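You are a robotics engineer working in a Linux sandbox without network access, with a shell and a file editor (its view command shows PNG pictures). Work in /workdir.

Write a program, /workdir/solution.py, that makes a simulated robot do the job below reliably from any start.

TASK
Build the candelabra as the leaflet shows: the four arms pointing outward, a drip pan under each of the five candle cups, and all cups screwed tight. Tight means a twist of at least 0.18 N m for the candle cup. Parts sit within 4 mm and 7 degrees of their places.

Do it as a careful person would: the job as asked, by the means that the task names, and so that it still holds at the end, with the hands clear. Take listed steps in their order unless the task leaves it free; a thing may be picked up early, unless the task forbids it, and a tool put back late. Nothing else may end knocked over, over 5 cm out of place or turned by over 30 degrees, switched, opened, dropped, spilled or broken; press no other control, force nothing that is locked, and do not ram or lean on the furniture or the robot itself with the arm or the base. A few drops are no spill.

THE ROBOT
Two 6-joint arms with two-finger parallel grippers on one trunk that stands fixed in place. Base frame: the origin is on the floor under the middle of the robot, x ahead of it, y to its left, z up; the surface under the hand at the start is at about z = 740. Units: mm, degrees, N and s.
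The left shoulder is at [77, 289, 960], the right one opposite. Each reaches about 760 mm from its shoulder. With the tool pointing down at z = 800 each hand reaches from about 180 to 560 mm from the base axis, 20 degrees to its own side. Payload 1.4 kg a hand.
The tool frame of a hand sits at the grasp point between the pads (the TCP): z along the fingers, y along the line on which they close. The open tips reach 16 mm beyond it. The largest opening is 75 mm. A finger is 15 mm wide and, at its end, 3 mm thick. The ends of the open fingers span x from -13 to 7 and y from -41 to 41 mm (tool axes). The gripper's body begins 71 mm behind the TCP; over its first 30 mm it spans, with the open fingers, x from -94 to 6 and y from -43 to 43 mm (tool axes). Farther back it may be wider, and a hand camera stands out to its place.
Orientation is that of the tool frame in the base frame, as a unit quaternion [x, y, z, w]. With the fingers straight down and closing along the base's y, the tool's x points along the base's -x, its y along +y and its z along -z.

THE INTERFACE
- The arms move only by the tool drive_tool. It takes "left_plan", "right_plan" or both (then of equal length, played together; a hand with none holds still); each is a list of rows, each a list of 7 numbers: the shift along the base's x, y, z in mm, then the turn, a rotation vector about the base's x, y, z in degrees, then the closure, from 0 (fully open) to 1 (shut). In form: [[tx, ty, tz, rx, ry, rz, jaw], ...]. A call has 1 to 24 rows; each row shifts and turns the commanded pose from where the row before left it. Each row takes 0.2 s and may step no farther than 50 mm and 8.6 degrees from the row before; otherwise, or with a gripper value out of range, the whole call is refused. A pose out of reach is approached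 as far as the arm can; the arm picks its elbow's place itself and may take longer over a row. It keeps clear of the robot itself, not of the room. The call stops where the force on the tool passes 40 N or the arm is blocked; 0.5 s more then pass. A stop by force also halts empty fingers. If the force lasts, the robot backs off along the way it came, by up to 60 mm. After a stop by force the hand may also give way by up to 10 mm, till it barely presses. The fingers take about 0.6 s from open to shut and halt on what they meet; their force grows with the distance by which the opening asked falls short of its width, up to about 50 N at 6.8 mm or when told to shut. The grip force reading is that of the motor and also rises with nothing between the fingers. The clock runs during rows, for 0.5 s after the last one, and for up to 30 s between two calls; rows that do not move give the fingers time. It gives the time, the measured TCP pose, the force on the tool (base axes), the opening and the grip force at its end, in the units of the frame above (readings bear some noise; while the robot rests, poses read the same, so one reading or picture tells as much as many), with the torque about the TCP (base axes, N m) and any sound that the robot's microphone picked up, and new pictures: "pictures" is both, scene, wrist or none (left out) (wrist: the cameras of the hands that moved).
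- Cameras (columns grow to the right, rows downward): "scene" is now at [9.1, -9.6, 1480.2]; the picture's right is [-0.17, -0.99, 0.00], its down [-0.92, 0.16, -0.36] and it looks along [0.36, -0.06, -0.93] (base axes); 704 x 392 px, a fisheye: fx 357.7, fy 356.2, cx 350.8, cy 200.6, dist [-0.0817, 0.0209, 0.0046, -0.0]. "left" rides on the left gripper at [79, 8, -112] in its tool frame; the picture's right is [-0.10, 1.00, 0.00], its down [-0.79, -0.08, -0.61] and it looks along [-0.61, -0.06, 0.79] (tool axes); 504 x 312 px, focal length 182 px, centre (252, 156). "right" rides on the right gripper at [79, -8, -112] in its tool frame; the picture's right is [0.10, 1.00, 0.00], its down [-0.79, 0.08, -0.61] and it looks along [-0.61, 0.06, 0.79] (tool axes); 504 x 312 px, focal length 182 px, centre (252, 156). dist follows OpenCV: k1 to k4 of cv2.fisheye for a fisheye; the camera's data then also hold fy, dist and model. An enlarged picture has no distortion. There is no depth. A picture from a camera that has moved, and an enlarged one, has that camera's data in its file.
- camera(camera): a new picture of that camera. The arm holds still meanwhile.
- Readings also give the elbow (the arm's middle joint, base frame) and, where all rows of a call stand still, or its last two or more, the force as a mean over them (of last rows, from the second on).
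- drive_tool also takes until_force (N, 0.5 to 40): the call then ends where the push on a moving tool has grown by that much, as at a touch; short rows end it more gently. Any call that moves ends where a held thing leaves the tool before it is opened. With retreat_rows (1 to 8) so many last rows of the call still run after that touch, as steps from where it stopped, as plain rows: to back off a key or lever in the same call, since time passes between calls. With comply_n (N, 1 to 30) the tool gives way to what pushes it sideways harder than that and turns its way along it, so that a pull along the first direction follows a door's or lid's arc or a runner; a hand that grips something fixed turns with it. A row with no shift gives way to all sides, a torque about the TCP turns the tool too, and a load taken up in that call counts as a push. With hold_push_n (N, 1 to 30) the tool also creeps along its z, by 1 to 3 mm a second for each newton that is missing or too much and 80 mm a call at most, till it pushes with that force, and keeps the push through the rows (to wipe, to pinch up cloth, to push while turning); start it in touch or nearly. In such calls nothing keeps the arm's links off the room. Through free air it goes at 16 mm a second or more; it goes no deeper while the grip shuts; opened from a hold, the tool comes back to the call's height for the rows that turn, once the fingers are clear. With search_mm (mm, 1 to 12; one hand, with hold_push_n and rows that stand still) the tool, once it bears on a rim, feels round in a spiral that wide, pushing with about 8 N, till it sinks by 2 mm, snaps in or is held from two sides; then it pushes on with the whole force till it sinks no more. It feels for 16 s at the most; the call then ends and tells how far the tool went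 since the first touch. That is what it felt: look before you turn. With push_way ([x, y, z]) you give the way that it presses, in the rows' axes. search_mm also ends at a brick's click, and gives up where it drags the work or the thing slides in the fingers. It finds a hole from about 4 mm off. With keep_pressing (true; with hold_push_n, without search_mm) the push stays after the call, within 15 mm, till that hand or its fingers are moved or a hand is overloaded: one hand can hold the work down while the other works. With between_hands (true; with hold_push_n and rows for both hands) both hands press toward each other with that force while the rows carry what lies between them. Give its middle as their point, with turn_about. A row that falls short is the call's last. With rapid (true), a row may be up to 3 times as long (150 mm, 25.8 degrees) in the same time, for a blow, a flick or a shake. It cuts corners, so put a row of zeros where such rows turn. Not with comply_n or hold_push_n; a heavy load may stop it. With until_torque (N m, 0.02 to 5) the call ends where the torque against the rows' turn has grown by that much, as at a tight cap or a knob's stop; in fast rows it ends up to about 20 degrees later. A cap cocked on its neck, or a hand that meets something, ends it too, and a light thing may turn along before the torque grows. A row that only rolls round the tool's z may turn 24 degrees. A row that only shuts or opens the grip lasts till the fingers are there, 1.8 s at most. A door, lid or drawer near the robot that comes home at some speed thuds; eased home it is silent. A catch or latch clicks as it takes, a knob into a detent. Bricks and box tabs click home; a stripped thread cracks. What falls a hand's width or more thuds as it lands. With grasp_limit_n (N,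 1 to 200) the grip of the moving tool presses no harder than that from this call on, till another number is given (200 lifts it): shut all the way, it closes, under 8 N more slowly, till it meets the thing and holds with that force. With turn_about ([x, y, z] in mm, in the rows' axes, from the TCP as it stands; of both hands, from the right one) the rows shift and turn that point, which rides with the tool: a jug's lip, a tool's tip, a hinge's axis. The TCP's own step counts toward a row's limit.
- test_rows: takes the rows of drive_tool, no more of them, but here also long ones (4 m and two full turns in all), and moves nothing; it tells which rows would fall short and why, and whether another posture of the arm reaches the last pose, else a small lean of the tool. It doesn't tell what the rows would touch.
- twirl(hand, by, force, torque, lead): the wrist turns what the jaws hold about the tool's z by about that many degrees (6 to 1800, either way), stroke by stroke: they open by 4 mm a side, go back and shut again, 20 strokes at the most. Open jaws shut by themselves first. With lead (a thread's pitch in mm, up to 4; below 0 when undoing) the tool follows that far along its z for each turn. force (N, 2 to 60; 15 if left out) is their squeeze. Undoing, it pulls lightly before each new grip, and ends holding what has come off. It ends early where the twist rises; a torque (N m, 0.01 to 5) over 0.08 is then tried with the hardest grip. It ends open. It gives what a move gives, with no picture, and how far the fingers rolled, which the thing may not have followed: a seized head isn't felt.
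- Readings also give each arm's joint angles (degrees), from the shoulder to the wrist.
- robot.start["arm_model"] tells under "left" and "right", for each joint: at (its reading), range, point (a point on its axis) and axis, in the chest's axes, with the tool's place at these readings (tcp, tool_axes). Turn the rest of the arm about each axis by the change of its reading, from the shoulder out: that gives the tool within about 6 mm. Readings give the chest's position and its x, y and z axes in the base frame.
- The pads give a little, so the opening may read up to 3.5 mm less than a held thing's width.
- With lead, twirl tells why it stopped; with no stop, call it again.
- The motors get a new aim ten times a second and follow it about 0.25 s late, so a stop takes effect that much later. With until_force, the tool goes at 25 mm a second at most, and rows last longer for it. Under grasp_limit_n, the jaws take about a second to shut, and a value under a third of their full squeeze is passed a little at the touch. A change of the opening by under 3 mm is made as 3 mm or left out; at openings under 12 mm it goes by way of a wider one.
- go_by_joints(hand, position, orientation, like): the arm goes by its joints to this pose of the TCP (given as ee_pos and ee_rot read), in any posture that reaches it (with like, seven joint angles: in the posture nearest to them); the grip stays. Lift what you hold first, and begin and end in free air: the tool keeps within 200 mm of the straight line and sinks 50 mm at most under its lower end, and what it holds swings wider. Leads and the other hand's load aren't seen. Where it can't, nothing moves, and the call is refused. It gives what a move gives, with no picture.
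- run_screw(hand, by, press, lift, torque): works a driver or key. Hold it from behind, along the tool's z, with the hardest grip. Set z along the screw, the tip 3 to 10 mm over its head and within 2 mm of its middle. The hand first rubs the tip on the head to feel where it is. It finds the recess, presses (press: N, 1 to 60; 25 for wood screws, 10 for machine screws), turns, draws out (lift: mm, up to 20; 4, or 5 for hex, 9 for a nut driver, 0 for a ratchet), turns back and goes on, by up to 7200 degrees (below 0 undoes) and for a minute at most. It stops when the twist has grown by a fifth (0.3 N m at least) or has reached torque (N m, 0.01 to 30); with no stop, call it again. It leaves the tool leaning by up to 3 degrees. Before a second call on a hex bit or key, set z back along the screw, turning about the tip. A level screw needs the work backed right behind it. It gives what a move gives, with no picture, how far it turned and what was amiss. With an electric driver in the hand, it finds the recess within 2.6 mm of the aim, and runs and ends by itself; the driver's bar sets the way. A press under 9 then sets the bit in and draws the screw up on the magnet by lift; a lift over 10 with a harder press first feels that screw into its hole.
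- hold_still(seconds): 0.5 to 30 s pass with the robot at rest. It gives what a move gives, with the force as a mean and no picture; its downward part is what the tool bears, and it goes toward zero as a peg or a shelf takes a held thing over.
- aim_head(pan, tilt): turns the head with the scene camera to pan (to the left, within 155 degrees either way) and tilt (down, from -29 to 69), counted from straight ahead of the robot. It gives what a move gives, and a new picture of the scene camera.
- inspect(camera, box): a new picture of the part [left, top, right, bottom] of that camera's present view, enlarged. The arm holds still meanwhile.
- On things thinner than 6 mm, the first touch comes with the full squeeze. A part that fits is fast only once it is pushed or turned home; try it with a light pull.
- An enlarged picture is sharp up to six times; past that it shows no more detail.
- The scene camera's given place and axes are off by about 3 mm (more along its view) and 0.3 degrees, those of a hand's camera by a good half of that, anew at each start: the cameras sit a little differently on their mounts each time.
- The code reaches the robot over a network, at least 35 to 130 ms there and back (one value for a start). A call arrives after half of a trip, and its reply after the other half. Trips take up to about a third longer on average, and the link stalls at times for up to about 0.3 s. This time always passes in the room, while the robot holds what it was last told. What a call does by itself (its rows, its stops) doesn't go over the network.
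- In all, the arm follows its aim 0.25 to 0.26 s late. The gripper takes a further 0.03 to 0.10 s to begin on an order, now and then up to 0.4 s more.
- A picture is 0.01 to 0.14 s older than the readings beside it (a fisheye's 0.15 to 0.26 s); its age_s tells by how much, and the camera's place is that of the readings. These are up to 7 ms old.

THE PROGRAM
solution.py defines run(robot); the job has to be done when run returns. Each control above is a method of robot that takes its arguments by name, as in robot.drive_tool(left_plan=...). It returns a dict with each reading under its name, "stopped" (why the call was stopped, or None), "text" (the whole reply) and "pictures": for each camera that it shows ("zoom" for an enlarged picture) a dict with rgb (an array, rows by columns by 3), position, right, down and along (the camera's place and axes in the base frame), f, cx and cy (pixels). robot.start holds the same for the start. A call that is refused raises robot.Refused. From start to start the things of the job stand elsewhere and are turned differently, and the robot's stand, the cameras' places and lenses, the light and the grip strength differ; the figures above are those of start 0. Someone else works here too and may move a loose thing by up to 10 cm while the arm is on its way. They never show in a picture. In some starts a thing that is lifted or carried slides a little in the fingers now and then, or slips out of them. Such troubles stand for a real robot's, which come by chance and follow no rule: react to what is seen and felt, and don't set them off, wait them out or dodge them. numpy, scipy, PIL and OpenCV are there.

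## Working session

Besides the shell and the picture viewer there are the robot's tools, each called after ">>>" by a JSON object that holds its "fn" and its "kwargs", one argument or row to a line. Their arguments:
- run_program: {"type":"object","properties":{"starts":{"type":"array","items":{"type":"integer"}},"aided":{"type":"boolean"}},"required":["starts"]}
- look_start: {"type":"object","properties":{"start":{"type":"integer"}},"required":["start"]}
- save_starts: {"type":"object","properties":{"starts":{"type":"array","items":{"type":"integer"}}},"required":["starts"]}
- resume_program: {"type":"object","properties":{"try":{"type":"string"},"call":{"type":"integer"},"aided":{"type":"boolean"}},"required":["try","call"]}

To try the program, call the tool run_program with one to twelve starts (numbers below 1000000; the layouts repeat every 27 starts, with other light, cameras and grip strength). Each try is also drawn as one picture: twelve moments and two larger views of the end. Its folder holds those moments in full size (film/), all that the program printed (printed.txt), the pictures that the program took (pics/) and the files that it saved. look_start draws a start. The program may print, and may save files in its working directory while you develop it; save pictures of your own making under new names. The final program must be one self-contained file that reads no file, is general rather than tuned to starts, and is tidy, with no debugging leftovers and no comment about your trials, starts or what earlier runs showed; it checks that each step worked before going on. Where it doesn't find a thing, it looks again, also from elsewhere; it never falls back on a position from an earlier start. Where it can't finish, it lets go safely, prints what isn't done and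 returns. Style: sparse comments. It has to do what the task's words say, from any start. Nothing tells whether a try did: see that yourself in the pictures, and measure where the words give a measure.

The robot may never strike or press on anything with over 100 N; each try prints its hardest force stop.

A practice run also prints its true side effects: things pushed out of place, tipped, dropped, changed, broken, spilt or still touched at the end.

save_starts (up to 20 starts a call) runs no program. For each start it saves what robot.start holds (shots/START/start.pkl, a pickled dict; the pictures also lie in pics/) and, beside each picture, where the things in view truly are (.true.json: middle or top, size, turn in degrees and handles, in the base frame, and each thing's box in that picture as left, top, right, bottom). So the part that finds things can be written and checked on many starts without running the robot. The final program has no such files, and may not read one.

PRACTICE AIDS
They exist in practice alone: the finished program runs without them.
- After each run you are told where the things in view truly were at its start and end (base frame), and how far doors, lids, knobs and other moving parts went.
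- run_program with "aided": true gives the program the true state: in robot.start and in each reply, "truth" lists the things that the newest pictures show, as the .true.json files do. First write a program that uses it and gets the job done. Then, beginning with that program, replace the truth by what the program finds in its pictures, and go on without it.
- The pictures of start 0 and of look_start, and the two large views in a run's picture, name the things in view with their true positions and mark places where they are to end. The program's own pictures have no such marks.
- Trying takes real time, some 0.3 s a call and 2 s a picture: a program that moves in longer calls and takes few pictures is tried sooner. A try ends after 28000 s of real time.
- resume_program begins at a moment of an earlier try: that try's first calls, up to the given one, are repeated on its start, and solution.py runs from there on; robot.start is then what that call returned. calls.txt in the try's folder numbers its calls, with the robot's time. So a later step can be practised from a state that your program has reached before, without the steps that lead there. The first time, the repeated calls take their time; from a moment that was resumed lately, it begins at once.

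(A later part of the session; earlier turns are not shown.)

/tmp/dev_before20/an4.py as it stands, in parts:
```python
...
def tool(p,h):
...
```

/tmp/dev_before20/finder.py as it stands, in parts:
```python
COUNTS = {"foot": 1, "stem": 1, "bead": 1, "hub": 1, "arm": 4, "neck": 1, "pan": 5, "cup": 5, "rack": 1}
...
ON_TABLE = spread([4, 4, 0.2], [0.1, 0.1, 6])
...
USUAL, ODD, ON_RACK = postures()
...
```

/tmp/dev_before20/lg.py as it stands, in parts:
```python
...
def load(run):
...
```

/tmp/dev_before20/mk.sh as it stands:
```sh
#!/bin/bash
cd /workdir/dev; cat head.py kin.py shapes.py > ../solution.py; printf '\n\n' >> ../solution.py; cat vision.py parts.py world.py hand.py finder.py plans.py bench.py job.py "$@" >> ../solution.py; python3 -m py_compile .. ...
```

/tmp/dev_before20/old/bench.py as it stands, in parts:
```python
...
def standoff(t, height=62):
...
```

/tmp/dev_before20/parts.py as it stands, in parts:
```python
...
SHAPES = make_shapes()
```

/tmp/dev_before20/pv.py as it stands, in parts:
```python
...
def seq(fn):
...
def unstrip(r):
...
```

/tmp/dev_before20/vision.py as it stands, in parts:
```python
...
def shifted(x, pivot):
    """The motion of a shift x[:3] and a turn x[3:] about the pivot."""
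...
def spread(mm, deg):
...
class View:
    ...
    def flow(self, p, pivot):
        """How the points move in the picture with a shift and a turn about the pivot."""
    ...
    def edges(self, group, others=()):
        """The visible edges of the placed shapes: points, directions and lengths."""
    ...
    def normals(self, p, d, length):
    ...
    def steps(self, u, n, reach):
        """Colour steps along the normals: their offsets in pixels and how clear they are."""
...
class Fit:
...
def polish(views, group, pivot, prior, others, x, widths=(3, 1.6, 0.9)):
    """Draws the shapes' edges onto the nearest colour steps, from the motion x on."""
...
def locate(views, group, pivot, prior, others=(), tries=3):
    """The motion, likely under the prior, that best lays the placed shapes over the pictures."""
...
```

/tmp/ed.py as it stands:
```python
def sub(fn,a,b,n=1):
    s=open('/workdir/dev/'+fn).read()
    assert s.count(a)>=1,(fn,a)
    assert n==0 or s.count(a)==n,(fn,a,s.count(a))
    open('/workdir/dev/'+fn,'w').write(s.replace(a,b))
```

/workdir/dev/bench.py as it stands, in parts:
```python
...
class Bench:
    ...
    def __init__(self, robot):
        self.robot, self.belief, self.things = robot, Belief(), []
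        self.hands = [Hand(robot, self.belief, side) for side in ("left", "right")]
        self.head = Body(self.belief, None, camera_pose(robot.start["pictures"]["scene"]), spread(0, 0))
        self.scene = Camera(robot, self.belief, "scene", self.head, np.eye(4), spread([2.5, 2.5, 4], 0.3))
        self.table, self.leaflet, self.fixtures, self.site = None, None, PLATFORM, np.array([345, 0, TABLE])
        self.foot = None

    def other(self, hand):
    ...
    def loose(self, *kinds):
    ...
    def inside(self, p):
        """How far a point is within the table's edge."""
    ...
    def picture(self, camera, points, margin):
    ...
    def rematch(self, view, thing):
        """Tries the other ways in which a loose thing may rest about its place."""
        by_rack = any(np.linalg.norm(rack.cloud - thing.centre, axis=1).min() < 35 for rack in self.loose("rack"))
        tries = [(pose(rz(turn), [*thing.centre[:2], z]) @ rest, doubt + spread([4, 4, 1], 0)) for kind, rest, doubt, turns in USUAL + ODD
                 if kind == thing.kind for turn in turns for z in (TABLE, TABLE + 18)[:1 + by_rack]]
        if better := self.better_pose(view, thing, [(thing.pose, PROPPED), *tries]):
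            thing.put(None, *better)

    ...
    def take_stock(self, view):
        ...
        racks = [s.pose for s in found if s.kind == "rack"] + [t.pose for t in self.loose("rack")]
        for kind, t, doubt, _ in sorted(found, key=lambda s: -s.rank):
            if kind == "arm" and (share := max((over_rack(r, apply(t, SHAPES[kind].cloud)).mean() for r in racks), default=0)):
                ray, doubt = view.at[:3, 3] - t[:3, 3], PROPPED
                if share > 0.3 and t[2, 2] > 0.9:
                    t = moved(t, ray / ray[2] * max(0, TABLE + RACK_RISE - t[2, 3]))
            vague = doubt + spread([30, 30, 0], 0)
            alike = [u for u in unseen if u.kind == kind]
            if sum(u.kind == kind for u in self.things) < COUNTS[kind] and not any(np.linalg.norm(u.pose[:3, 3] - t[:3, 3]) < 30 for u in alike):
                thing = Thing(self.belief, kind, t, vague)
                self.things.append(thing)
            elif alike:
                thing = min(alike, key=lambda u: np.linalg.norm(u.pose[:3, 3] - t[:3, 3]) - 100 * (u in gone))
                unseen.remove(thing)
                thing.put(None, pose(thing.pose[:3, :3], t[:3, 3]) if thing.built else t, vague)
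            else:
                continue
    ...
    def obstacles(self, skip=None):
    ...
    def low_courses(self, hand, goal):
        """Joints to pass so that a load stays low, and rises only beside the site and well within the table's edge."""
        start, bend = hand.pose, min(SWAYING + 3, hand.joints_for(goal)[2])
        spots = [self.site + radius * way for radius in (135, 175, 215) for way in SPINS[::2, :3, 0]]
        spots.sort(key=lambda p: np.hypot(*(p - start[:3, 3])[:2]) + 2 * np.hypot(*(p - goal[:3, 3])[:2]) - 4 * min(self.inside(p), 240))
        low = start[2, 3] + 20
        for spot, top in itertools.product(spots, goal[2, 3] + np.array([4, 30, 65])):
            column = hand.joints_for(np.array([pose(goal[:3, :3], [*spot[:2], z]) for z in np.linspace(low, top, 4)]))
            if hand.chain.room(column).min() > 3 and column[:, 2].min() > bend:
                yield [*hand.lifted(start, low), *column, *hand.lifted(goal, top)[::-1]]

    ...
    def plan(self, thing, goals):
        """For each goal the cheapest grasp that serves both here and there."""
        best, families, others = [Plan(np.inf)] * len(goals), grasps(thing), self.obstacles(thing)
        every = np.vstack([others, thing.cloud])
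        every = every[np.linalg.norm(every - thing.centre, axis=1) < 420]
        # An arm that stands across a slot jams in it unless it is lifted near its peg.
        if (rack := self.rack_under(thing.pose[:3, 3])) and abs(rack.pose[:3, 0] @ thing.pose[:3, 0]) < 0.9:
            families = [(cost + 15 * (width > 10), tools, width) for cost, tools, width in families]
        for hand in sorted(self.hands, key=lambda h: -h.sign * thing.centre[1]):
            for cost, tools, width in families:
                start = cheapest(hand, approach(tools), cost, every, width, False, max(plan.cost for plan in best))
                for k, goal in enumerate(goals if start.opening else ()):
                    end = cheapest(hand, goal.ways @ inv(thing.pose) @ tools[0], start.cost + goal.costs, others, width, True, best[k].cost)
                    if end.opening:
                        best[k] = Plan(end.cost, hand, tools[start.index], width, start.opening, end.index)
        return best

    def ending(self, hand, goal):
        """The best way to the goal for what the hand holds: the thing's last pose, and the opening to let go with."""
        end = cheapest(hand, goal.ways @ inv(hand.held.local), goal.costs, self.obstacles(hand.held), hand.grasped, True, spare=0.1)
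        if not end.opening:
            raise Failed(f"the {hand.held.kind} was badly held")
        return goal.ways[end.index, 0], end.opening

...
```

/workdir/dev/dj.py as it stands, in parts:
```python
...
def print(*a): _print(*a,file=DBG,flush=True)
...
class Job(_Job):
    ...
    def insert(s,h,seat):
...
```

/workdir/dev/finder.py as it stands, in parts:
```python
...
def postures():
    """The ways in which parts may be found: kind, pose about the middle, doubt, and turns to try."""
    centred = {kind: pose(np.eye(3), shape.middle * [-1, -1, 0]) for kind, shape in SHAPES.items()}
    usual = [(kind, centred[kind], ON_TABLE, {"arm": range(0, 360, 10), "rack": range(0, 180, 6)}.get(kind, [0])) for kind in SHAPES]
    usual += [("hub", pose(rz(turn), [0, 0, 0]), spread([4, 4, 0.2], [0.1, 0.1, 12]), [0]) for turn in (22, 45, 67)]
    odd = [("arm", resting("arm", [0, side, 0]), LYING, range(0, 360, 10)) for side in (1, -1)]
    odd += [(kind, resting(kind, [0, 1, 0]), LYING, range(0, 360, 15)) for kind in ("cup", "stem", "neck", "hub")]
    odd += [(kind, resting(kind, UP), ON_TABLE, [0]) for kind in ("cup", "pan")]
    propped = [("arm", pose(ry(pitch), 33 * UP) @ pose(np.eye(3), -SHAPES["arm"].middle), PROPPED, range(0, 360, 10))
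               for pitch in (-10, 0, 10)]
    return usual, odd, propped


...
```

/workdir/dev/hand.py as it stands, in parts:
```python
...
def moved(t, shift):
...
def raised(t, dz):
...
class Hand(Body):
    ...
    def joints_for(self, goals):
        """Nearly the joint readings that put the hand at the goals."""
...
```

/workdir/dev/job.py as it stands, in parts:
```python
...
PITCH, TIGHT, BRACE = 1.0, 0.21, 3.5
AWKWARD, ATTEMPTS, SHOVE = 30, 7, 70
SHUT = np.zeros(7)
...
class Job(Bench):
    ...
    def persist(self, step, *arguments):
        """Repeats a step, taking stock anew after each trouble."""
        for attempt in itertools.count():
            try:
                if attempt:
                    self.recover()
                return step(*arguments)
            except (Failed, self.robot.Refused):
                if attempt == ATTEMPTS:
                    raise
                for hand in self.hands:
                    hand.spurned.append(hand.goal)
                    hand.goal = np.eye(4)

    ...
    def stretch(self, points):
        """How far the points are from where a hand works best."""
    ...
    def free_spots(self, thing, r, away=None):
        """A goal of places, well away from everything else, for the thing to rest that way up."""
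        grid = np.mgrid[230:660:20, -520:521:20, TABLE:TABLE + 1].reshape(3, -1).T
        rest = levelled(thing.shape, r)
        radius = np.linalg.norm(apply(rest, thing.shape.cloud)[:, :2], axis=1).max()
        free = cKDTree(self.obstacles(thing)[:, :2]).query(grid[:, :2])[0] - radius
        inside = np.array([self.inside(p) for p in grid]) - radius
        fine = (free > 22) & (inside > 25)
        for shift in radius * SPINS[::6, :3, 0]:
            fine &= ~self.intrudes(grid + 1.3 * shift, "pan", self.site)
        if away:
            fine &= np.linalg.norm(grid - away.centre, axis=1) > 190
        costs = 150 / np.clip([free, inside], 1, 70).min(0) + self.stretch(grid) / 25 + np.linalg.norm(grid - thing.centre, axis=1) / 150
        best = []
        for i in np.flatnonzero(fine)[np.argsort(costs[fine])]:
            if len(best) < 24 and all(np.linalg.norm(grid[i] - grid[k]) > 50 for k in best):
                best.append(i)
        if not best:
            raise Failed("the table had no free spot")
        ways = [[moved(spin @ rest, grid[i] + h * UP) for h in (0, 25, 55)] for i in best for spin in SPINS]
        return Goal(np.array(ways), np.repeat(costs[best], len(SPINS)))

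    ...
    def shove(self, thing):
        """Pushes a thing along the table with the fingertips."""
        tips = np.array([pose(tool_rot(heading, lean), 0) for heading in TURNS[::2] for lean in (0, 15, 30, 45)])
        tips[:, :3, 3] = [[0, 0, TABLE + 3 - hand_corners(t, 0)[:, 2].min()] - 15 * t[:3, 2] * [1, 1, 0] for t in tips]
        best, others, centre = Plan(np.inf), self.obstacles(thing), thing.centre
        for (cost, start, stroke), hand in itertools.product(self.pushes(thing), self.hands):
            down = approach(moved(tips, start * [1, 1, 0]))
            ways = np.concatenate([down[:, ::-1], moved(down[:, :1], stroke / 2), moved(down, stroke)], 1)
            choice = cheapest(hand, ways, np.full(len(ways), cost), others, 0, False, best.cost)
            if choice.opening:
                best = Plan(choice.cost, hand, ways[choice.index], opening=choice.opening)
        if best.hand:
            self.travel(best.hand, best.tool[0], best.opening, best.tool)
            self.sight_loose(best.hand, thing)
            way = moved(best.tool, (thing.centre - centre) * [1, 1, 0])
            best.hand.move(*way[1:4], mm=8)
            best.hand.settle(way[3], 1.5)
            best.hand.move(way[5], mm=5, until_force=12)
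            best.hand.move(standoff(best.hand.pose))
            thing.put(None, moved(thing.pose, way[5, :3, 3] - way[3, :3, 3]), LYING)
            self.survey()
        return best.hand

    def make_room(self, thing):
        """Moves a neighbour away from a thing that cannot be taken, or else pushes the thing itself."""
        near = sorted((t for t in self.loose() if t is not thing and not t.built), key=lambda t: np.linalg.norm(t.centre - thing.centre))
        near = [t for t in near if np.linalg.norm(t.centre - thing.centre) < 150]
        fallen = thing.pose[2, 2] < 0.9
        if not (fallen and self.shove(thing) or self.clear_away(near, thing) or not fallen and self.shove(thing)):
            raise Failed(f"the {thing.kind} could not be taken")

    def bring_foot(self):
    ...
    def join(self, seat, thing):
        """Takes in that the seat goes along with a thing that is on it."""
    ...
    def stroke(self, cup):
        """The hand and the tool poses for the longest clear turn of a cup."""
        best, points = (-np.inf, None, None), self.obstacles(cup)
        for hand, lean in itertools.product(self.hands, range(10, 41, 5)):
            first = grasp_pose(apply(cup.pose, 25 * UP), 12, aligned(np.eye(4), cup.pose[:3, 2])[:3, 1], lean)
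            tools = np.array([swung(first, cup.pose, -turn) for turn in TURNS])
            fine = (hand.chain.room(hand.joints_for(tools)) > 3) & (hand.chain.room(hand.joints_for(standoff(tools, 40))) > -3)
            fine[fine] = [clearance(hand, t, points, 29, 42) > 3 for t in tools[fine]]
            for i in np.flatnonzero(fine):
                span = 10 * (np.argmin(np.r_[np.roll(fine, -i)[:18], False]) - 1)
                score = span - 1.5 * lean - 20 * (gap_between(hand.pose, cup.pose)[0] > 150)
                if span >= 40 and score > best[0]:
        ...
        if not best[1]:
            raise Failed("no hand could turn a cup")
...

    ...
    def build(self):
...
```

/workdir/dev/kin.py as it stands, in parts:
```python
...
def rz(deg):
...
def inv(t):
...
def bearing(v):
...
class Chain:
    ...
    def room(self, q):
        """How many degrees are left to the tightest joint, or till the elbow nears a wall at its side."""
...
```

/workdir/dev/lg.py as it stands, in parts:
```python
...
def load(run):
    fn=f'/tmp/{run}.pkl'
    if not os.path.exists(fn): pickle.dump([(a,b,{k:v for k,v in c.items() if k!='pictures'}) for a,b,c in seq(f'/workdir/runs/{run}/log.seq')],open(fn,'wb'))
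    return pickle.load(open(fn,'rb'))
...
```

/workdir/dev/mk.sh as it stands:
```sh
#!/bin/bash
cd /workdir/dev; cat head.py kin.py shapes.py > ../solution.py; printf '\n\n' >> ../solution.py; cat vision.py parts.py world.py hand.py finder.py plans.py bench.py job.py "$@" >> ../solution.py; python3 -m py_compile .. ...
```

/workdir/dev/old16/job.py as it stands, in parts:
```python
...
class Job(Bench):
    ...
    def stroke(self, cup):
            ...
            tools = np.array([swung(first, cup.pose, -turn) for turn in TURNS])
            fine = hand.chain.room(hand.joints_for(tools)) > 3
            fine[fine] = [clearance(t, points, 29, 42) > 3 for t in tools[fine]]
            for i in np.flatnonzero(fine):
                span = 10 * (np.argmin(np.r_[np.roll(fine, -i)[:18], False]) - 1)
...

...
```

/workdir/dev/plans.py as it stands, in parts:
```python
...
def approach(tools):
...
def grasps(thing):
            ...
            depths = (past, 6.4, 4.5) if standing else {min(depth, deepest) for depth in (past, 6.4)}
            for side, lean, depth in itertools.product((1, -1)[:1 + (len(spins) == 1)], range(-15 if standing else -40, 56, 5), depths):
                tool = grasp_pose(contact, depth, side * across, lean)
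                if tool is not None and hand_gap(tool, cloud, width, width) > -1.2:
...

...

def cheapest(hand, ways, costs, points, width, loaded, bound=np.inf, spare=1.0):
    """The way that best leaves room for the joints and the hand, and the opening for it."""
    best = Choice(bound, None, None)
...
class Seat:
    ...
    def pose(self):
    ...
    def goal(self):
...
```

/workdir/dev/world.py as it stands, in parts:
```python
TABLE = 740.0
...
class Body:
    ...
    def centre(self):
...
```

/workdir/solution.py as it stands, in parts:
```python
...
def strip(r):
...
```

```bash
cd /workdir/dev; cat > /tmp/c.py <<'E'
import sys; sys.path.insert(0,'/workdir/dev')
from lg import *
for run in ('028_start93','028_start120'):
    L=load(run); last=None; T=open(f'/workdir/runs/{run}/dbg.txt').read().split('\n')
    ns=[int(l.split()[0]) for l in T if 'RACKED' in l]
    print(run,ns,[l[:90] for l in T if 'TAKE arm' in l and 430<float(l.split('[')[1].split()[1])<445])
    for i in range(ns[0],ns[-1]+14):
        n,kw,r=L[i]
        if n=='aim_head' or (n=='inspect' and kw['camera']=='left'):
            a=[(t['centre'],t['tilt'],t['yaw']) for t in r.get('truth') or [] if 'scroll' in t['name'] and np.hypot(t['centre'][0]-330,t['centre'][1]-436)<40]
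            if a and a!=last: print(' ',i,n[:3],a,end=';'); last=a
            if n=='aim_head': print()
    print()
E
python3 /tmp/c.py; awk 'NR>=619 && NR<=643' ../runs/028_start93/dbg.txt | grep ' p ' | cut -c1-130
```

```text
028_start93 [416, 447, 477, 507, 537, 567] ['416 t540 TAKE arm [329. 434. 773.] 1.00 left lean 30 head 2 cost 10.0 open 23', '447 t577 TAKE arm [330. 434. 773.] 1.00 left lean 30 head 2 cost 13.6 open 17', '477 t616 TAKE arm [330. 434. 775.] 1.00 left lean 30 head 3 cost 16.3 open 23', '507 t654 TAKE arm [330. 433. 776.] 1.00 left lean 30 head 3 cost 19.1 open 23', '537 t693 TAKE arm [331. 433. 776.] 1.00 left lean 30 head 3 cost 22.5 open 23', '567 t731 TAKE arm [336. 434. 780.] 0.99 left lean 10 head 4 cost 15.8 open 23']
  419 ins [([332.0, 436.0, 773.0], 0, -178.0)];  425 ins [([308.0, 432.0, 832.0], 2, -178.0)];  439 aim [([333.0, 435.0, 774.0], 2, -178.0)];
  456 ins [([308.0, 431.0, 833.0], 1, -177.0)];  469 aim [([333.0, 435.0, 775.0], 2, -177.0)];
  486 ins [([308.0, 431.0, 834.0], 1, -177.0)];  499 aim [([333.0, 434.0, 776.0], 1, -177.0)];
  516 ins [([310.0, 431.0, 834.0], 1, -176.0)];  529 aim [([334.0, 434.0, 777.0], 0, -177.0)];
  547 ins [([311.0, 431.0, 835.0], 1, -177.0)];  559 aim [([340.0, 435.0, 779.0], 9, -177.0)];
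  576 ins [([333.0, 432.0, 840.0], 10, -177.0)];  577 ins [([333.0, 432.0, 840.0], 9, -177.0)];
028_start120 [390, 422, 452, 482, 512, 545] ['390 t432 TAKE arm [328. 434. 773.] 1.00 left lean 30 head 2 cost 10.3 open 23', '422 t471 TAKE arm [329. 434. 774.] 1.00 left lean 30 head 3 cost 12.9 open 23', '452 t508 TAKE arm [329. 433. 775.] 1.00 left lean 30 head 3 cost 16.1 open 23', '482 t544 TAKE arm [330. 432. 776.] 1.00 left lean 30 head 3 cost 18.7 open 23', '512 t580 TAKE arm [330. 432. 776.] 1.00 left lean 30 head 3 cost 22.8 open 23', '545 t618 TAKE arm [333. 433. 779.] 0.99 left lean 10 head 5 cost 16.0 open 23']
  393 ins [([332.0, 436.0, 773.0], 0, -178.0)];  400 ins [([309.0, 434.0, 832.0], 1, -178.0)];  414 aim [([332.0, 435.0, 774.0], 2, -177.0)];
  431 ins [([309.0, 433.0, 834.0], 0, -177.0)];  444 aim [([332.0, 435.0, 775.0], 2, -177.0)];
  461 ins [([309.0, 431.0, 835.0], 1, -177.0)];  474 aim [([334.0, 434.0, 776.0], 1, -177.0)];
  491 ins [([311.0, 430.0, 836.0], 1, -176.0)];  504 aim [([334.0, 433.0, 777.0], 0, -176.0)];
  525 ins [([310.0, 429.0, 837.0], 2, -176.0)];  537 aim [([338.0, 434.0, 779.0], 9, -175.0)];
  555 ins [([330.0, 433.0, 840.0], 9, -175.0)];
     p 418 l 37 [316.4 434.8 843.8] st [-0.7 -0.2 -0.7] F [ 0.9 -0.6  0.5] T 0.01 w 23.6 el 141
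     p 420 l 5 [330.4 434.6 798.2] st [-1.  -0.4 -0.6] F [-1.1 -0.8  0.6] T -0.01 w 23.6 el 143
     p 422 l 4 [335.1 433.9 780.6] st [-0.6  0.3 -1.1] F [-1.2 -0.8  0.5] T -0.03 w 23.6 el 144
     p 423 l 2 [335.6 434.2 780.2] st [-1.1  0.  -0.7] F [-0.8  0.2 -0.1] T 0.06 w 6.1 el 144
     p 424 l 14 [311.8 432.3 839.7] st [4.1 1.2 2.1] F [ 0.4  0.5 -3.2] T -0.01 w 6.1 el 142
     p 427 l 9 [338.4 434.6 805.8] st [1.3 0.8 0.3] F [-0.8 -0.6 -2.5] T 0.03 w 6.1 el 143
     p 428 l 4 [338.2 435.5 788.2] st [-1.2 -0.4 -0.7] F [-0.3 -0.4 -1.3] T 0.02 w 6.1 el 144
     p 429 l 1 [336.9 434.8 786.7] st [-1.4 -0.5 -0.9] F [ 0.1  0.2 -1. ] T -0.01 w 6.1 el 144
     p 430 l 1 [336.  434.8 784.9] st [-1.2 -0.9 -0.7] F [-0.6  0.3 -0.4] T 0.04 w 6.1 el 144
     p 431 l 1 [336.1 433.7 783.1] st [-1.5 -0.1 -0.6] F [ 0.7  0.8 -1.5] T 0.01 w 6.1 el 144
     p 432 l 1 [336.  434.9 782.2] st [-1.7 -1.1 -1.4] F [-3.1 -0.9  4.3] T 0.05 w 6.1 el 144
     p 433 l 1 [335.9 434.4 781.6] st [-1.8 -0.9 -2.5] F [-0.5  0.   7.4] T 0.01 w 6.1 el 144
     p 434 l 1 [336.2 434.1 781.7] st [-1.5 -0.1 -1.8] F [-1.3 -1.1  2.2] T 0.05 w 6.1 el 144
     p 435 l 2 [336.4 434.3 781.5] st [-1.7 -0.3 -1.6] F [0.5 0.2 2.3] T -0.01 w 23.2 el 144
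     p 436 l 4 [334.9 434.  829.5] st [-0.1 -0.1  0.5] F [ 0.  -0.4 -0.7] T 0.04 w 23.2 el 140
```

```bash
cd /workdir/dev; mkdir -p old28; cp head.py kin.py shapes.py vision.py parts.py world.py hand.py finder.py plans.py bench.py job.py old28/
cat > /tmp/e.py <<'E'
exec(open('/tmp/ed.py').read())
sub('plans.py','''            for side, lean, depth in itertools.product((1, -1)[:1 + (len(spins) == 1)], range(-15 if standing else -40, 56, 5), depths):
''','''            leans = np.r_[-15 if standing else -40:40:5, 40:56:2]
            for side, lean, depth in itertools.product((1, -1)[:1 + (len(spins) == 1)], leans, depths):
''')
sub('plans.py','''def cheapest(hand, ways, costs, points, width, loaded, bound=np.inf, spare=1.0):
    """The way that best leaves room for the joints and the hand, and the opening for it."""''','''def cheapest(hand, ways, costs, points, width, loaded, bound=np.inf, spare=1.0):
    """The way that best leaves room for the joints and the hand, and the opening for it; spare scales the least room."""''')
sub('bench.py','''        self.foot = None
''','''        self.foot, self.spare = None, 1.0
''')
sub('bench.py','''every, width, False, max(plan.cost for plan in best))''','''every, width, False, max(plan.cost for plan in best), self.spare)''')
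sub('job.py','''AWKWARD, ATTEMPTS, SHOVE = 30, 7, 70''','''AWKWARD, ATTEMPTS, SHOVE = 30, 12, 70''')
sub('job.py','''        """Repeats a step, taking stock anew after each trouble."""
''','''        """Repeats a step, taking stock anew after each trouble."""
        self.spare = 1.0
''')
sub('job.py','''        """Moves a neighbour away from a thing that cannot be taken, or else pushes the thing itself."""''','''        """Moves a neighbour away from a thing that cannot be taken, or pushes the thing; failing that, less room has to do."""''')
sub('job.py','''thing.centre) < 150]
''','''thing.centre) < (150 if self.spare == 1 else 240)]
''')
sub('job.py','''self.shove(thing)):
            raise''','''self.shove(thing)):
            self.spare = 0.1
            raise''')
sub('job.py','''others, 0, False, best.cost)''','''others, 0, False, best.cost, self.spare)''')
E
python3 /tmp/e.py; cat > /tmp/b5.py <<'E'
exec(open('/tmp/rk.py').read().split("if __name__")[0])
import pickle
j=pickle.load(open('/tmp/j96.pkl','rb')); j.spare=1
b=j.loose('bead')[0]; hub=j.loose('hub')[0]; goal=j.seats[-1].goal(); b0=b.local
def show(tag):
    p=j.plan(b,[goal])[0]; print(tag,'%.1f'%p.cost,p.hand and ('lean %.0f head %.0f'%(np.degrees(np.arccos(-p.tool[2,2])),bearing(p.tool[:3,1])-90),p.opening))
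show('hub there'); hub.local=moved(hub.local,[-220,160,0])
for d in ([0,0],[4,0],[4,-4],[8,-4],[8,-8],[15,-10],[20,0],[30,0]):
    b.local=moved(b0,[*d,0])
    for j.spare in (1,.1): show((d,j.spare))
E
time python3 /tmp/b5.py
```

```text
hub there 12.3 ('lean 48 head -20', 51)
([0, 0], 1) 12.3 ('lean 48 head -20', 51)
([0, 0], 0.1) 12.3 ('lean 48 head -20', 51)
([4, 0], 1) 18.2 ('lean 48 head -20', 45)
([4, 0], 0.1) 18.2 ('lean 48 head -20', 45)
([4, -4], 1) 31.7 ('lean 48 head -20', 45)
([4, -4], 0.1) 31.7 ('lean 48 head -20', 45)
([8, -4], 1) inf None
([8, -4], 0.1) 54.6 ('lean 50 head -20', 51)
([8, -8], 1) inf None
([8, -8], 0.1) inf None
([15, -10], 1) inf None
([15, -10], 0.1) inf None
([20, 0], 1) inf None
([20, 0], 0.1) 202.6 ('lean 50 head -10', 45)
([30, 0], 1) inf None
([30, 0], 0.1) inf None
real	0m2.148s
user	0m2.289s
sys	0m0.047s
```

```bash
cd /workdir/dev; ./mk.sh; cat > /tmp/unused.py <<'E'
import ast,collections
src=open('/workdir/solution.py').read(); t=ast.parse(src)
loads=collections.Counter(); defs=[]
for n in ast.walk(t):
    if isinstance(n,ast.Name) and isinstance(n.ctx,ast.Load): loads[n.id]+=1
    if isinstance(n,ast.Attribute) and isinstance(n.ctx,ast.Load): loads[n.attr]+=1
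    if isinstance(n,(ast.FunctionDef,ast.ClassDef)): defs.append(n.name)
    if isinstance(n,ast.Name) and isinstance(n.ctx,ast.Store): defs.append(n.id)
    if isinstance(n,ast.Attribute) and isinstance(n.ctx,ast.Store): defs.append(n.attr)
    if isinstance(n,ast.alias): defs.append(n.asname or n.name)
print('never read:',sorted({d for d in defs if not loads[d]}))
for f in ast.walk(t):
    if isinstance(f,ast.FunctionDef):
        L={n.id for n in ast.walk(f) if isinstance(n,ast.Name) and isinstance(n.ctx,ast.Load)}
        S={n.id for n in ast.walk(f) if isinstance(n,ast.Name) and isinstance(n.ctx,ast.Store)}|{a.arg for a in f.args.args}
        if S-L-{'_','self'}: print(f.name,S-L-{'_','self'})
lines=src.split('\n'); print(len(lines),'lines; longest',max(map(len,lines)),sum(len(l)>130 for l in lines),'over 130; comments',sum(l.strip().startswith('#') for l in lines),'docstrings',sum(l.strip().startswith('"""') for l in lines))
E
python3 /tmp/unused.py; cat vision.py; (python3 mock.py 15 > /tmp/m15.txt 2>&1 & python3 mock.py 12 > /tmp/m12.txt 2>&1; wait); tail -3 /tmp/m15.txt /tmp/m12.txt | cut -c1-300
```

```text
never read: ['_', 'run']
2211 lines; longest 145 11 over 130; comments 13 docstrings 125
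BINS = 8


def apply(t, p):
    return p @ t[:3, :3].T + t[:3, 3]


def shifted(x, pivot):
    """The motion of a shift x[:3] and a turn x[3:] about the pivot."""
    r = rot(x[3:])
    return pose(r, pivot + x[:3] - r @ pivot)


def spread(mm, deg):
    return np.diag(np.r_[np.broadcast_to(mm, 3), np.radians(np.broadcast_to(deg, 3))] ** 2)


def camera_pose(picture):
    u, _, vt = np.linalg.svd(np.array([picture["right"], picture["down"], picture["along"]]).T)
    return pose(u @ vt, picture["position"])


def tones(rgb):
    """Brightness, warmth and the lack of green."""
    mix = np.array([[1 / 3, 1 / 3, 1 / 3], [1.1, 0, -1.1], [0.8, -1.6, 0.8]])
    return cv2.transform(cv2.GaussianBlur(rgb.astype(np.float32), (0, 0), 0.7), mix)


class View:
    """A pinhole picture with its camera's pose; blind tells which points are out of sight."""

    def __init__(self, rgb, camera, f, cx, cy):
        self.rgb, self.camera, self.at, self.f, self.blind = rgb, camera, camera.pose, f, None
        self.centre = np.array([cx - 0.5, cy - 0.5])
        self.size = np.array(rgb.shape[1::-1])
        self.tones = tones(rgb)

    def project(self, p):
        x = (p - self.at[:3, 3]) @ self.at[:3, :3]
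        return x[..., :2] / np.maximum(x[..., 2:], 1) * self.f + self.centre

    def scale(self, p):
        return self.f / max((p - self.at[:3, 3]) @ self.at[:3, 2], 1)

    def ground(self, u, z):
        ray = np.concatenate([(u - self.centre) / self.f, np.ones_like(u[..., :1])], -1) @ self.at[:3, :3].T
        return self.at[:3, 3] + ray * (z - self.at[2, 3]) / np.minimum(ray[..., 2:], -1e-3)

    def flow(self, p, pivot):
        """How the points move in the picture with a shift and a turn about the pivot."""
        r = self.at[:3, :3]
        x = (p - self.at[:3, 3]) @ r
        rows = (r.T[None, :2] - (x[:, :2] / x[:, 2:])[..., None] * r[:, 2]) * (self.f / x[:, 2])[:, None, None]
        return np.concatenate([rows, np.cross((p - pivot)[:, None], rows)], 2)

    def edges(self, group, others=()):
        """The visible edges of the placed shapes: points, directions and lengths."""
        eye, found = self.at[:3, 3], []
        for shape, t in group:
            ray = apply(inv(t), eye) - shape.p
            a, b = (shape.n0 * ray).sum(1) > 0, (shape.n1 * ray).sum(1) > 0
            keep = (a != b) | (shape.sharp & a)
            found.append((apply(t, shape.p[keep]), shape.d[keep] @ t[:3, :3].T, shape.length[keep]))
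        p, d, length = map(np.concatenate, zip(*found))
        u = self.project(p)
        keep = ((u > 3) & (u < self.size - 4)).all(1)
        if self.blind and keep.any():
            keep[keep] = ~self.blind(p[keep], self)
        for shape, t in [*group, *others]:
            if keep.any():
                back = inv(t)
                keep[keep] = ~shape.hides(apply(back, p[keep]), apply(back, eye))
        return p[keep], d[keep], length[keep]

    def normals(self, p, d, length):
        u = self.project(p)
        along = self.project(p + 0.1 * d) - u
        size = np.linalg.norm(along, axis=1) + 1e-9
        return u, along[:, ::-1] * [1, -1] / size[:, None], np.minimum(size * length * 10, 10) / 10

    def steps(self, u, n, reach):
        """Colour steps along the normals: their offsets in pixels and how clear they are."""
        s = np.arange(-reach - 1, reach + 1.1, 0.5)
        line = u[:, None] + s[:, None] * n[:, None]
        side = (n[:, ::-1] * [1, -1])[:, None]
        tone = sum(cv2.remap(self.tones, (line + k * side).astype(np.float32), None, cv2.INTER_LINEAR,
                             borderMode=cv2.BORDER_REPLICATE) for k in (-1.2, 0, 1.2)) / 3
        g = np.linalg.norm(tone[:, 2:] - tone[:, :-2], axis=2)
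        a, b, c = g[:, :-2], g[:, 1:-1], g[:, 2:]
        clear = b / (1.2 + 0.03 * tone[:, 2:-2, 0])
        clear = np.where((b > a) & (b >= c), clear ** 2 / (clear ** 2 + 1), 0)
        clear *= np.sqrt(b / (ndimage.maximum_filter1d(b, 13, axis=1) + 1e-6))
        return s[2:-2] + 0.25 * (a - c) / np.minimum(a - 2 * b + c, -1e-6) * (clear > 0), clear

    def edge_maps(self, low, high, shrink):
        """Blurred edge strength by direction in a window, at reduced size."""
        crop = cv2.getRectSubPix(self.rgb, tuple(int(v) for v in high - low), tuple(map(float, (low + high - 1) / 2)))
        crop = cv2.resize(crop, tuple(int(v) for v in (high - low) // shrink), interpolation=cv2.INTER_AREA)
        tone = tones(crop)
        gx, gy = (cv2.Sobel(tone, cv2.CV_32F, *k, scale=1 / 8) for k in ((1, 0), (0, 1)))
        xx, yy, xy = (gx * gx).sum(2), (gy * gy).sum(2), (gx * gy).sum(2)
        power = (xx + yy) / (2 + 0.05 * tone[..., 0]) ** 2
        strength, angle = power / (power + 1), np.arctan2(2 * xy, xx - yy)
        maps = [strength * (np.maximum(np.cos(angle - 2 * np.pi * k / BINS), 0) ** 2 - 0.2) for k in range(BINS)]
        return np.array([cv2.GaussianBlur(m.astype(np.float32), (0, 0), 0.8) for m in maps])


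def edge_score(maps, u, n, w, size):
    """The match of the edge samples at u for every shift of the window."""
    bins = np.round(np.arctan2(n[:, 1], n[:, 0]) * BINS / np.pi).astype(int) % BINS
    score = np.zeros(size[::-1], np.float32)
    for k, (i, j), weight in zip(bins, np.round(u).astype(int), w):
        score += np.float32(weight) * maps[k, j:j + size[1], i:i + size[0]]
    return score / (w.sum() + 1e-9)


class Fit:
    def __init__(self, x, pivot, quality, support, cov):
        self.x, self.quality, self.support, self.cov = x, quality, support, cov
        self.move = shifted(x, pivot)


def polish(views, group, pivot, prior, others, x, widths=(3, 1.6, 0.9)):
    """Draws the shapes' edges onto the nearest colour steps, from the motion x on."""
    stiff = np.linalg.inv(prior)
    for width in widths:
        move = shifted(x, pivot)
        placed = [(shape, move @ t) for shape, t in group]
        data = []
        for view in views:
            p, d, length = view.edges(placed, others)
            if len(p):
                u, n, w = view.normals(p, d, length)
                data.append((np.einsum("ni,nij->nj", n, view.flow(p, pivot + x[:3])), w,
                             *view.steps(u, n, int(np.ceil(2.5 * max(width, 1.6))))))
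        if not data:
            return Fit(x, pivot, 0.0, 0.0, prior)
        jac, w, offset, clear = map(np.concatenate, zip(*data))
        dx = np.zeros(6)
        for sigma in width * np.array([1, 0.9, 0.8, 0.7, 0.6, 0.6]):
            near = clear * np.exp(-0.5 * ((offset - (jac @ dx)[:, None]) / sigma) ** 2)
            total = near.sum(1)
            weight = w * total / (total + 0.25) / max(sigma, 0.7) ** 2
            info = jac.T @ (jac * weight[:, None]) + stiff
            dx = np.linalg.solve(info, jac.T @ (weight * (near * offset).sum(1) / (total + 1e-9)) - stiff @ x)
        x = np.r_[x[:3] + dx[:3], rotvec(rot(dx[3:]) @ rot(x[3:]))]
    match = (clear * np.exp(-0.5 * ((offset - (jac @ dx)[:, None]) / 1.1) ** 2)).max(1)
    return Fit(x, pivot, w @ match / (w.sum() + 1e-9), w @ match, np.linalg.inv(info))


def locate(views, group, pivot, prior, others=(), tries=3):
    """The motion, likely under the prior, that best lays the placed shapes over the pictures."""
    view = views[-1]
    p, d, length = view.edges(group, others)
    if len(p) < 8:
        return Fit(np.zeros(6), pivot, 0.0, 0.0, prior)
    u, n, w = view.normals(p, d, length)
    flow = view.flow(p, pivot).mean(0)
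    seen = flow @ prior @ flow.T + np.eye(2)
    reach = np.minimum(3 * np.sqrt(np.diag(seen)) + 2, 150)
    shrink = int(np.clip(np.ptp(u, axis=0).max() / 50, 1, 3))
    half = np.ceil(reach / shrink).astype(int)
    low = np.floor(u.min(0)).astype(int) - (half + 1) * shrink
    high = low + (np.ceil(np.ptp(u, axis=0) / shrink).astype(int) + 2 * half + 6) * shrink
    score = edge_score(view.edge_maps(low, high, shrink), (u - low + 0.5) / shrink - 0.5 - half, n, w, 2 * half + 1)
    shift = np.dstack(np.meshgrid(*(np.arange(-h, h + 1) * shrink for h in half)))
    score -= 0.004 * np.einsum("abi,ij,abj->ab", shift, np.linalg.inv(seen), shift)
    peaks = np.argwhere(score == ndimage.maximum_filter(score, 5))
    peaks = sorted(map(tuple, peaks), key=lambda k: -score[k])[:tries]
    gain = prior @ flow.T @ np.linalg.inv(seen)
    widths = (2 * shrink + 1, 3, 1.6, 0.9)[shrink == 1:]
    fits = [polish(views, group, pivot, prior, others, gain @ shift[k], widths)
            for k in peaks if score[k] >= score[peaks[0]] - 0.4 * abs(score[peaks[0]])]
    return max(fits, key=lambda f: f.quality - 0.002 * f.x @ np.linalg.solve(prior, f.x))tail: option used in invalid context -- 3
```

```bash
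cd /workdir/dev; for f in /tmp/m15.txt /tmp/m12.txt; do tail -n 4 $f | cut -c1-300; done; grep -n 'locate(\|polish(' *.py | grep -v '^an\|^x\|^e[0-9]\|^t[0-9]' | cut -c1-150; awk 'length>130{print FILENAME": "FNR": "length}' plans.py bench.py job.py hand.py finder.py
```

```text
    !! gap -2.6 room 7 right [ 278. -244. 1117.] hand from [ 197. -239. 1035.] to [ 346. -240. 1109.] other [329. -23. 916.] ['armL30/7'] ['retire', 'run_along', 'run_along', 'follow']
    !! gap -2.4 room 22 left [330. 271. 985.] hand from [464. 260. 985.] to [330. 271. 985.] other [325.  71. 956.] ['cupR15/4'] ['retire', 'run_along', 'run_along', 'follow']
15 ok el 35 site [375.  15.] 963s robot 587 calls 53s cpu panR15/5> cupR10/5> cupR15/6> footL40/2 stemR44/6v40 beadL48/8v8 hubL20/2 armL30/3 armL30/7 armL20/12 armL42/16 neckL20/4 panR15/0 cupR20/4 (l 10 170) panR15/0 panR15/0 panR30/3 panR35/4 cupR10/4 (r 10 170) cupR15/4 (r 10 170) cupR15/4 (r 10 
   inside 77 risk,n,k,inside,lack [  6.6  28.3  12.5 204.8   0.2] rise inside [242. 242. 211. 242. 185. 212. 242. 185. 165. 185. 185. 185. 242. 243. 185. 185. 109. 242.]
12 ok el 47 site [360.   0.] 1029s robot 623 calls 66s cpu panL15/4> panR15/4> cupR10/5> cupR10/6> cupR10/5> footL40/2 stemR44/6v40 beadL35/2v8 hubL20/2 armL15/3 armR35/5 armL15/7 armL30/14 neckL20/5 panL15/0 cupR15/4 (r 10 170) panR15/0 panR15/0 panR20/2 panR10/8 cupR10/3 (r 10 170) cupR15/4 (r 10 
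   inside 150 risk,n,k,inside,lack [  4.5  27.9  12.6 234.3   0.5] rise inside [238. 254. 254. 238. 146. 238. 238. 238. 238. 238. 238. 238. 259. 286. 238. 239. 238. 163.]
bench.py:90:        fit = locate([view], group, pivot, prior, others)
bench.py:124:            fits = [locate([view], group, self.foot.centre, doubt, (), 1) for group in groups]
bench.py:137:        fits = [locate([view], [(shape, t)], apply(t, shape.middle), doubt, others, 1) for t, doubt in tries]
finder.py:146:                fit = locate([self.view], [(shape, t)], apply(t, shape.middle), doubt, others, 2)
vision.py:123:def polish(views, group, pivot, prior, others, x, widths=(3, 1.6, 0.9)):
vision.py:151:def locate(views, group, pivot, prior, others=(), tries=3):
vision.py:172:    fits = [polish(views, group, pivot, prior, others, gain @ shift[k], widths)
bench.py: 145: 138
bench.py: 179: 145
bench.py: 231: 137
bench.py: 303: 140
bench.py: 310: 132
job.py: 125: 137
job.py: 186: 137
job.py: 392: 131
finder.py: 22: 133
```

```bash
cd /workdir/dev; cat > /tmp/e.py <<'E'
exec(open('/tmp/ed.py').read())
sub('vision.py','def polish(views, group, pivot, prior, others, x, widths=(3, 1.6, 0.9)):','def polish(view, group, pivot, prior, others, x, widths):')
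sub('vision.py','''        placed = [(shape, move @ t) for shape, t in group]
        data = []
        for view in views:
            p, d, length = view.edges(placed, others)
            if len(p):
                u, n, w = view.normals(p, d, length)
                data.append((np.einsum("ni,nij->nj", n, view.flow(p, pivot + x[:3])), w,
                             *view.steps(u, n, int(np.ceil(2.5 * max(width, 1.6))))))
        if not data:
            return Fit(x, pivot, 0.0, 0.0, prior)
        jac, w, offset, clear = map(np.concatenate, zip(*data))
''','''        p, d, length = view.edges([(shape, move @ t) for shape, t in group], others)
        if not len(p):
            return Fit(x, pivot, 0.0, 0.0, prior)
        u, n, w = view.normals(p, d, length)
        jac = np.einsum("ni,nij->nj", n, view.flow(p, pivot + x[:3]))
        offset, clear = view.steps(u, n, int(np.ceil(2.5 * max(width, 1.6))))
''')
sub('vision.py','''def locate(views, group, pivot, prior, others=(), tries=3):
    """The motion, likely under the prior, that best lays the placed shapes over the pictures."""
    view = views[-1]
''','''def locate(view, group, pivot, prior, others=(), tries=3):
    """The motion, likely under the prior, that best lays the placed shapes over the picture."""
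''')
sub('vision.py','polish(views, group, pivot, prior, others, gain','polish(view, group, pivot, prior, others, gain')
sub('vision.py','''        self.move = shifted(x, pivot)
''','''        self.move, self.good = shifted(x, pivot), False
''')
s=open('bench.py').read().replace('locate([view],','locate(view,'); open('bench.py','w').write(s)
sub('finder.py','locate([self.view],','locate(self.view,')
sub('bench.py','''        tries = [(pose(rz(turn), [*thing.centre[:2], z]) @ rest, doubt + spread([4, 4, 1], 0)) for kind, rest, doubt, turns in USUAL + ODD
                 if kind == thing.kind for turn in turns for z in (TABLE, TABLE + 18)[:1 + by_rack]]''','''        tries = [(pose(rz(turn), [*thing.centre[:2], z]) @ rest, doubt + spread([4, 4, 1], 0))
                 for kind, rest, doubt, turns in USUAL + ODD if kind == thing.kind
                 for turn in turns for z in (TABLE, TABLE + 18)[:1 + by_rack]]''')
sub('bench.py','''            if sum(u.kind == kind for u in self.things) < COUNTS[kind] and not any(np.linalg.norm(u.pose[:3, 3] - t[:3, 3]) < 30 for u in alike):''','''            lacking = sum(u.kind == kind for u in self.things) < COUNTS[kind]
            if lacking and not any(np.linalg.norm(u.pose[:3, 3] - t[:3, 3]) < 30 for u in alike):''')
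sub('bench.py','''        spots.sort(key=lambda p: np.hypot(*(p - start[:3, 3])[:2]) + 2 * np.hypot(*(p - goal[:3, 3])[:2]) - 4 * min(self.inside(p), 240))''','''        spots.sort(key=lambda p: np.hypot(*(p - start[:3, 3])[:2]) + 2 * np.hypot(*(p - goal[:3, 3])[:2])
                   - 4 * min(self.inside(p), 240))''')
sub('bench.py','''                start = cheapest(hand, approach(tools), cost, every, width, False, max(plan.cost for plan in best), self.spare)
                for k, goal in enumerate(goals if start.opening else ()):
                    end = cheapest(hand, goal.ways @ inv(thing.pose) @ tools[0], start.cost + goal.costs, others, width, True, best[k].cost)
''','''                start = cheapest(hand, approach(tools), cost, every, width, False, max(p.cost for p in best), self.spare)
                for k, goal in enumerate(goals if start.opening else ()):
                    ways = goal.ways @ inv(thing.pose) @ tools[0]
                    end = cheapest(hand, ways, start.cost + goal.costs, others, width, True, best[k].cost)
''')
sub('bench.py','''        end = cheapest(hand, goal.ways @ inv(hand.held.local), goal.costs, self.obstacles(hand.held), hand.grasped, True, spare=0.1)
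''','''        ways = goal.ways @ inv(hand.held.local)
        end = cheapest(hand, ways, goal.costs, self.obstacles(hand.held), hand.grasped, True, spare=0.1)
''')
sub('job.py','''        costs = 150 / np.clip([free, inside], 1, 70).min(0) + self.stretch(grid) / 25 + np.linalg.norm(grid - thing.centre, axis=1) / 150
''','''        carry = np.linalg.norm(grid - thing.centre, axis=1)
        costs = 150 / np.clip([free, inside], 1, 70).min(0) + self.stretch(grid) / 25 + carry / 150
''')
sub('job.py','''        near = sorted((t for t in self.loose() if t is not thing and not t.built), key=lambda t: np.linalg.norm(t.centre - thing.centre))
        near = [t for t in near if np.linalg.norm(t.centre - thing.centre) < (150 if self.spare == 1 else 240)]
''','''        away = {t: np.linalg.norm(t.centre - thing.centre) for t in self.loose() if t is not thing and not t.built}
        near = sorted((t for t in away if away[t] < (150 if self.spare == 1 else 240)), key=away.get)
''')
sub('job.py','''            fine = (hand.chain.room(hand.joints_for(tools)) > 3) & (hand.chain.room(hand.joints_for(standoff(tools, 40))) > -3)
''','''            fine = hand.chain.room(hand.joints_for(tools)) > 3
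            fine &= hand.chain.room(hand.joints_for(standoff(tools, 40))) > -3
''')
sub('finder.py','''    usual = [(kind, centred[kind], ON_TABLE, {"arm": range(0, 360, 10), "rack": range(0, 180, 6)}.get(kind, [0])) for kind in SHAPES]
''','''    turns = {"arm": range(0, 360, 10), "rack": range(0, 180, 6)}
    usual = [(kind, centred[kind], ON_TABLE, turns.get(kind, [0])) for kind in SHAPES]
''')
E
python3 /tmp/e.py; awk 'length>130{print FILENAME": "FNR": "$0}' *.py | grep -E '^(plans|bench|job|hand|finder|kin|shapes|vision|parts|world)\.py'; cat pv.py | head -30; grep -n '!!' -B8 mock.py | cut -c1-220
```

```text
job.py: 393:         tries = [(thing.pose, spread(0.5, 0.7)), *((raised(thing.pose, h), spread(2, 5)) for h in np.arange(2, seat.entry + 4, 4))]
kin.py: 107:         steps = [self.links[0] + 0 * yaw, abs(self.links[1]) * np.exp(-1j * upper), abs(self.links[2]) * np.exp(-1j * (upper + bend))]
world.py: 142:             cv2.warpAffine(cv2.transform(t["rgb"], np.diag(gain)), warp, canvas.shape[1::-1], canvas, borderMode=cv2.BORDER_TRANSPARENT)
from dbg import *
use('kin','shapes','vision','parts','world')
np.set_printoptions(suppress=True,precision=2,linewidth=170)
STARTS=list(range(20))
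def seq(fn):
    with open(fn,'rb') as f:
        while True:
            try: yield pickle.load(f)
            except EOFError: return
def unstrip(r):
    r=dict(r); r['pictures']={k:{a:(b if a!='rgb' else cv2.imdecode(b,1)[...,::-1].copy()) for a,b in p.items()} for k,p in r['pictures'].items()}; return r
class Fake:
    def __init__(s,n):
        s.L=list(seq(f'/workdir/runs/%s_start{n}/log.seq'%('018' if n in (10,11,13,14,15,16,17,19) else '015'))); s.start=unstrip(s.L[0][2]); s.i=3
        s.truth=[e[2]['truth'] for e in s.L if e[0]=='aim_head'][0]
    def inspect(s,**kw): s.i+=1; return unstrip(s.L[s.i][2])
def pano(n):
    r=Fake(n); bel=Belief(); head=Body(bel,None,camera_pose(r.L[3][2]['pictures']['scene']),spread(0,0)); sc=Camera(r,bel,'scene',head,np.eye(4),spread([1.8,1.8,3],.2))
    v=sc.panorama(np.array([(x,y,740) for x in (180,470,800) for y in (-760,0,760)],float),4); v.robot=r; return v
20-            w=75*(1-row[6]) or s.width
21-            if h.held and h.held.kind!='foot':
22-                p=t@h.held.local; floor=TABLE
23-                if J.seat and np.linalg.norm(J.seat.pose[:2,3]-p[:2,3])<3: floor=J.seat.pose[2,3]+CUP_REST*(J.seat.kind=='cup')
24-                low=apply(p,h.held.shape.cloud)[:,2].min() if floor==TABLE else p[2,3]
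25-                if low<floor: t=raised(t,floor-low)
26-            if (row[6]<1 or h.held) and clearance(h,t,pts,w,w,20)<g: g=clearance(h,t,pts,w,w,20); gt=t,w
27-            q=h.chain.solve(t); s.low=min(s.low,q[2]); rm=min(rm,(h.chain.wall-35-h.sign*h.chain.limb(q)[1,1])); rm=min(rm,np.nan_to_num(np.minimum(q-h.chain.range[:,0],h.chain.range[:,1]-q),nan=-99).min())
28:        if g<1 or rm<-1: print('    !! gap %.1f room %.0f'%(g,rm),side,gt[0][:3,3].round(),min([(clearance(h,gt[0],p,gt[1],gt[1]),k) for k,p in [('hand',J.other(h).bulk(J.other(h).pose)),('fix',J.fixtures)]+[(u.kind,u
```

```bash
cd /workdir/dev; cat > /tmp/e.py <<'E'
exec(open('/tmp/ed.py').read())
sub('job.py','''        tries = [(thing.pose, spread(0.5, 0.7)), *((raised(thing.pose, h), spread(2, 5)) for h in np.arange(2, seat.entry + 4, 4))]
''','''        tries = [(thing.pose, spread(0.5, 0.7))]
        tries += [(raised(thing.pose, h), spread(2, 5)) for h in np.arange(2, seat.entry + 4, 4)]
''')
sub('kin.py','''        steps = [self.links[0] + 0 * yaw, abs(self.links[1]) * np.exp(-1j * upper), abs(self.links[2]) * np.exp(-1j * (upper + bend))]
        plane = np.cumsum(steps, 0)
''','''        a, b = abs(self.links[1:3])
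        plane = np.cumsum([self.links[0] + 0 * yaw, a * np.exp(-1j * upper), b * np.exp(-1j * (upper + bend))], 0)
''')
sub('world.py','''            cv2.warpAffine(cv2.transform(t["rgb"], np.diag(gain)), warp, canvas.shape[1::-1], canvas, borderMode=cv2.BORDER_TRANSPARENT)
''','''            evened = cv2.transform(t["rgb"], np.diag(gain))
            cv2.warpAffine(evened, warp, canvas.shape[1::-1], canvas, borderMode=cv2.BORDER_TRANSPARENT)
''')
E
python3 /tmp/e.py
cat > /tmp/cmp.py <<'E'
import sys,pickle,hashlib; sys.path.insert(0,'/workdir/dev')
from pv import seq,unstrip
d=sys.argv[1]
src=''.join(open(f'{d}/{n}.py').read()+'\n' for n in 'head kin shapes vision parts world hand finder plans bench job'.split())
src=src.replace('np.r_[-15 if standing else -40:40:5, 40:56:2]','range(-15 if standing else -40, 56, 5)')
G={}; exec(src,G); calls=[]
class Rp:
    Refused=KeyError
    def __init__(s,run):
        s.it=seq(f'/workdir/runs/{run}/log.seq'); s.start=unstrip(next(s.it)[2])
    def __getattr__(s,n):
        def g(**k):
            e=next(s.it); assert e[0]==n,(e[0],n); calls.append(repr(k))
            return unstrip(e[2])
        return g
try: G['Job'](Rp(sys.argv[2])).build()
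except (AssertionError,StopIteration,G['Failed']) as e: print('end',repr(e))
print(len(calls),hashlib.md5(''.join(calls).encode()).hexdigest())
E
(python3 /tmp/cmp.py /workdir/dev/old28 028_start117 > /tmp/a.txt 2>&1 & python3 /tmp/cmp.py /workdir/dev 028_start117 > /tmp/b.txt 2>&1; wait); cat /tmp/a.txt /tmp/b.txt; ./mk.sh; python3 /tmp/unused.py
```

```text
end AssertionError(('inspect', 'drive_tool'))
220 6ad15f02f3e3fd0151e2b0c832aea484
end AssertionError(('inspect', 'drive_tool'))
220 6ad15f02f3e3fd0151e2b0c832aea484
never read: ['_', 'run']
2215 lines; longest 130 0 over 130; comments 13 docstrings 125
```

```bash
cd /workdir/dev; ./mk.sh; cp ../solution.py /workdir/dev/clean_a.py; md5sum ../solution.py
```

```text
57bfb5125af510bd272e2185178a2fd1  ../solution.py
```

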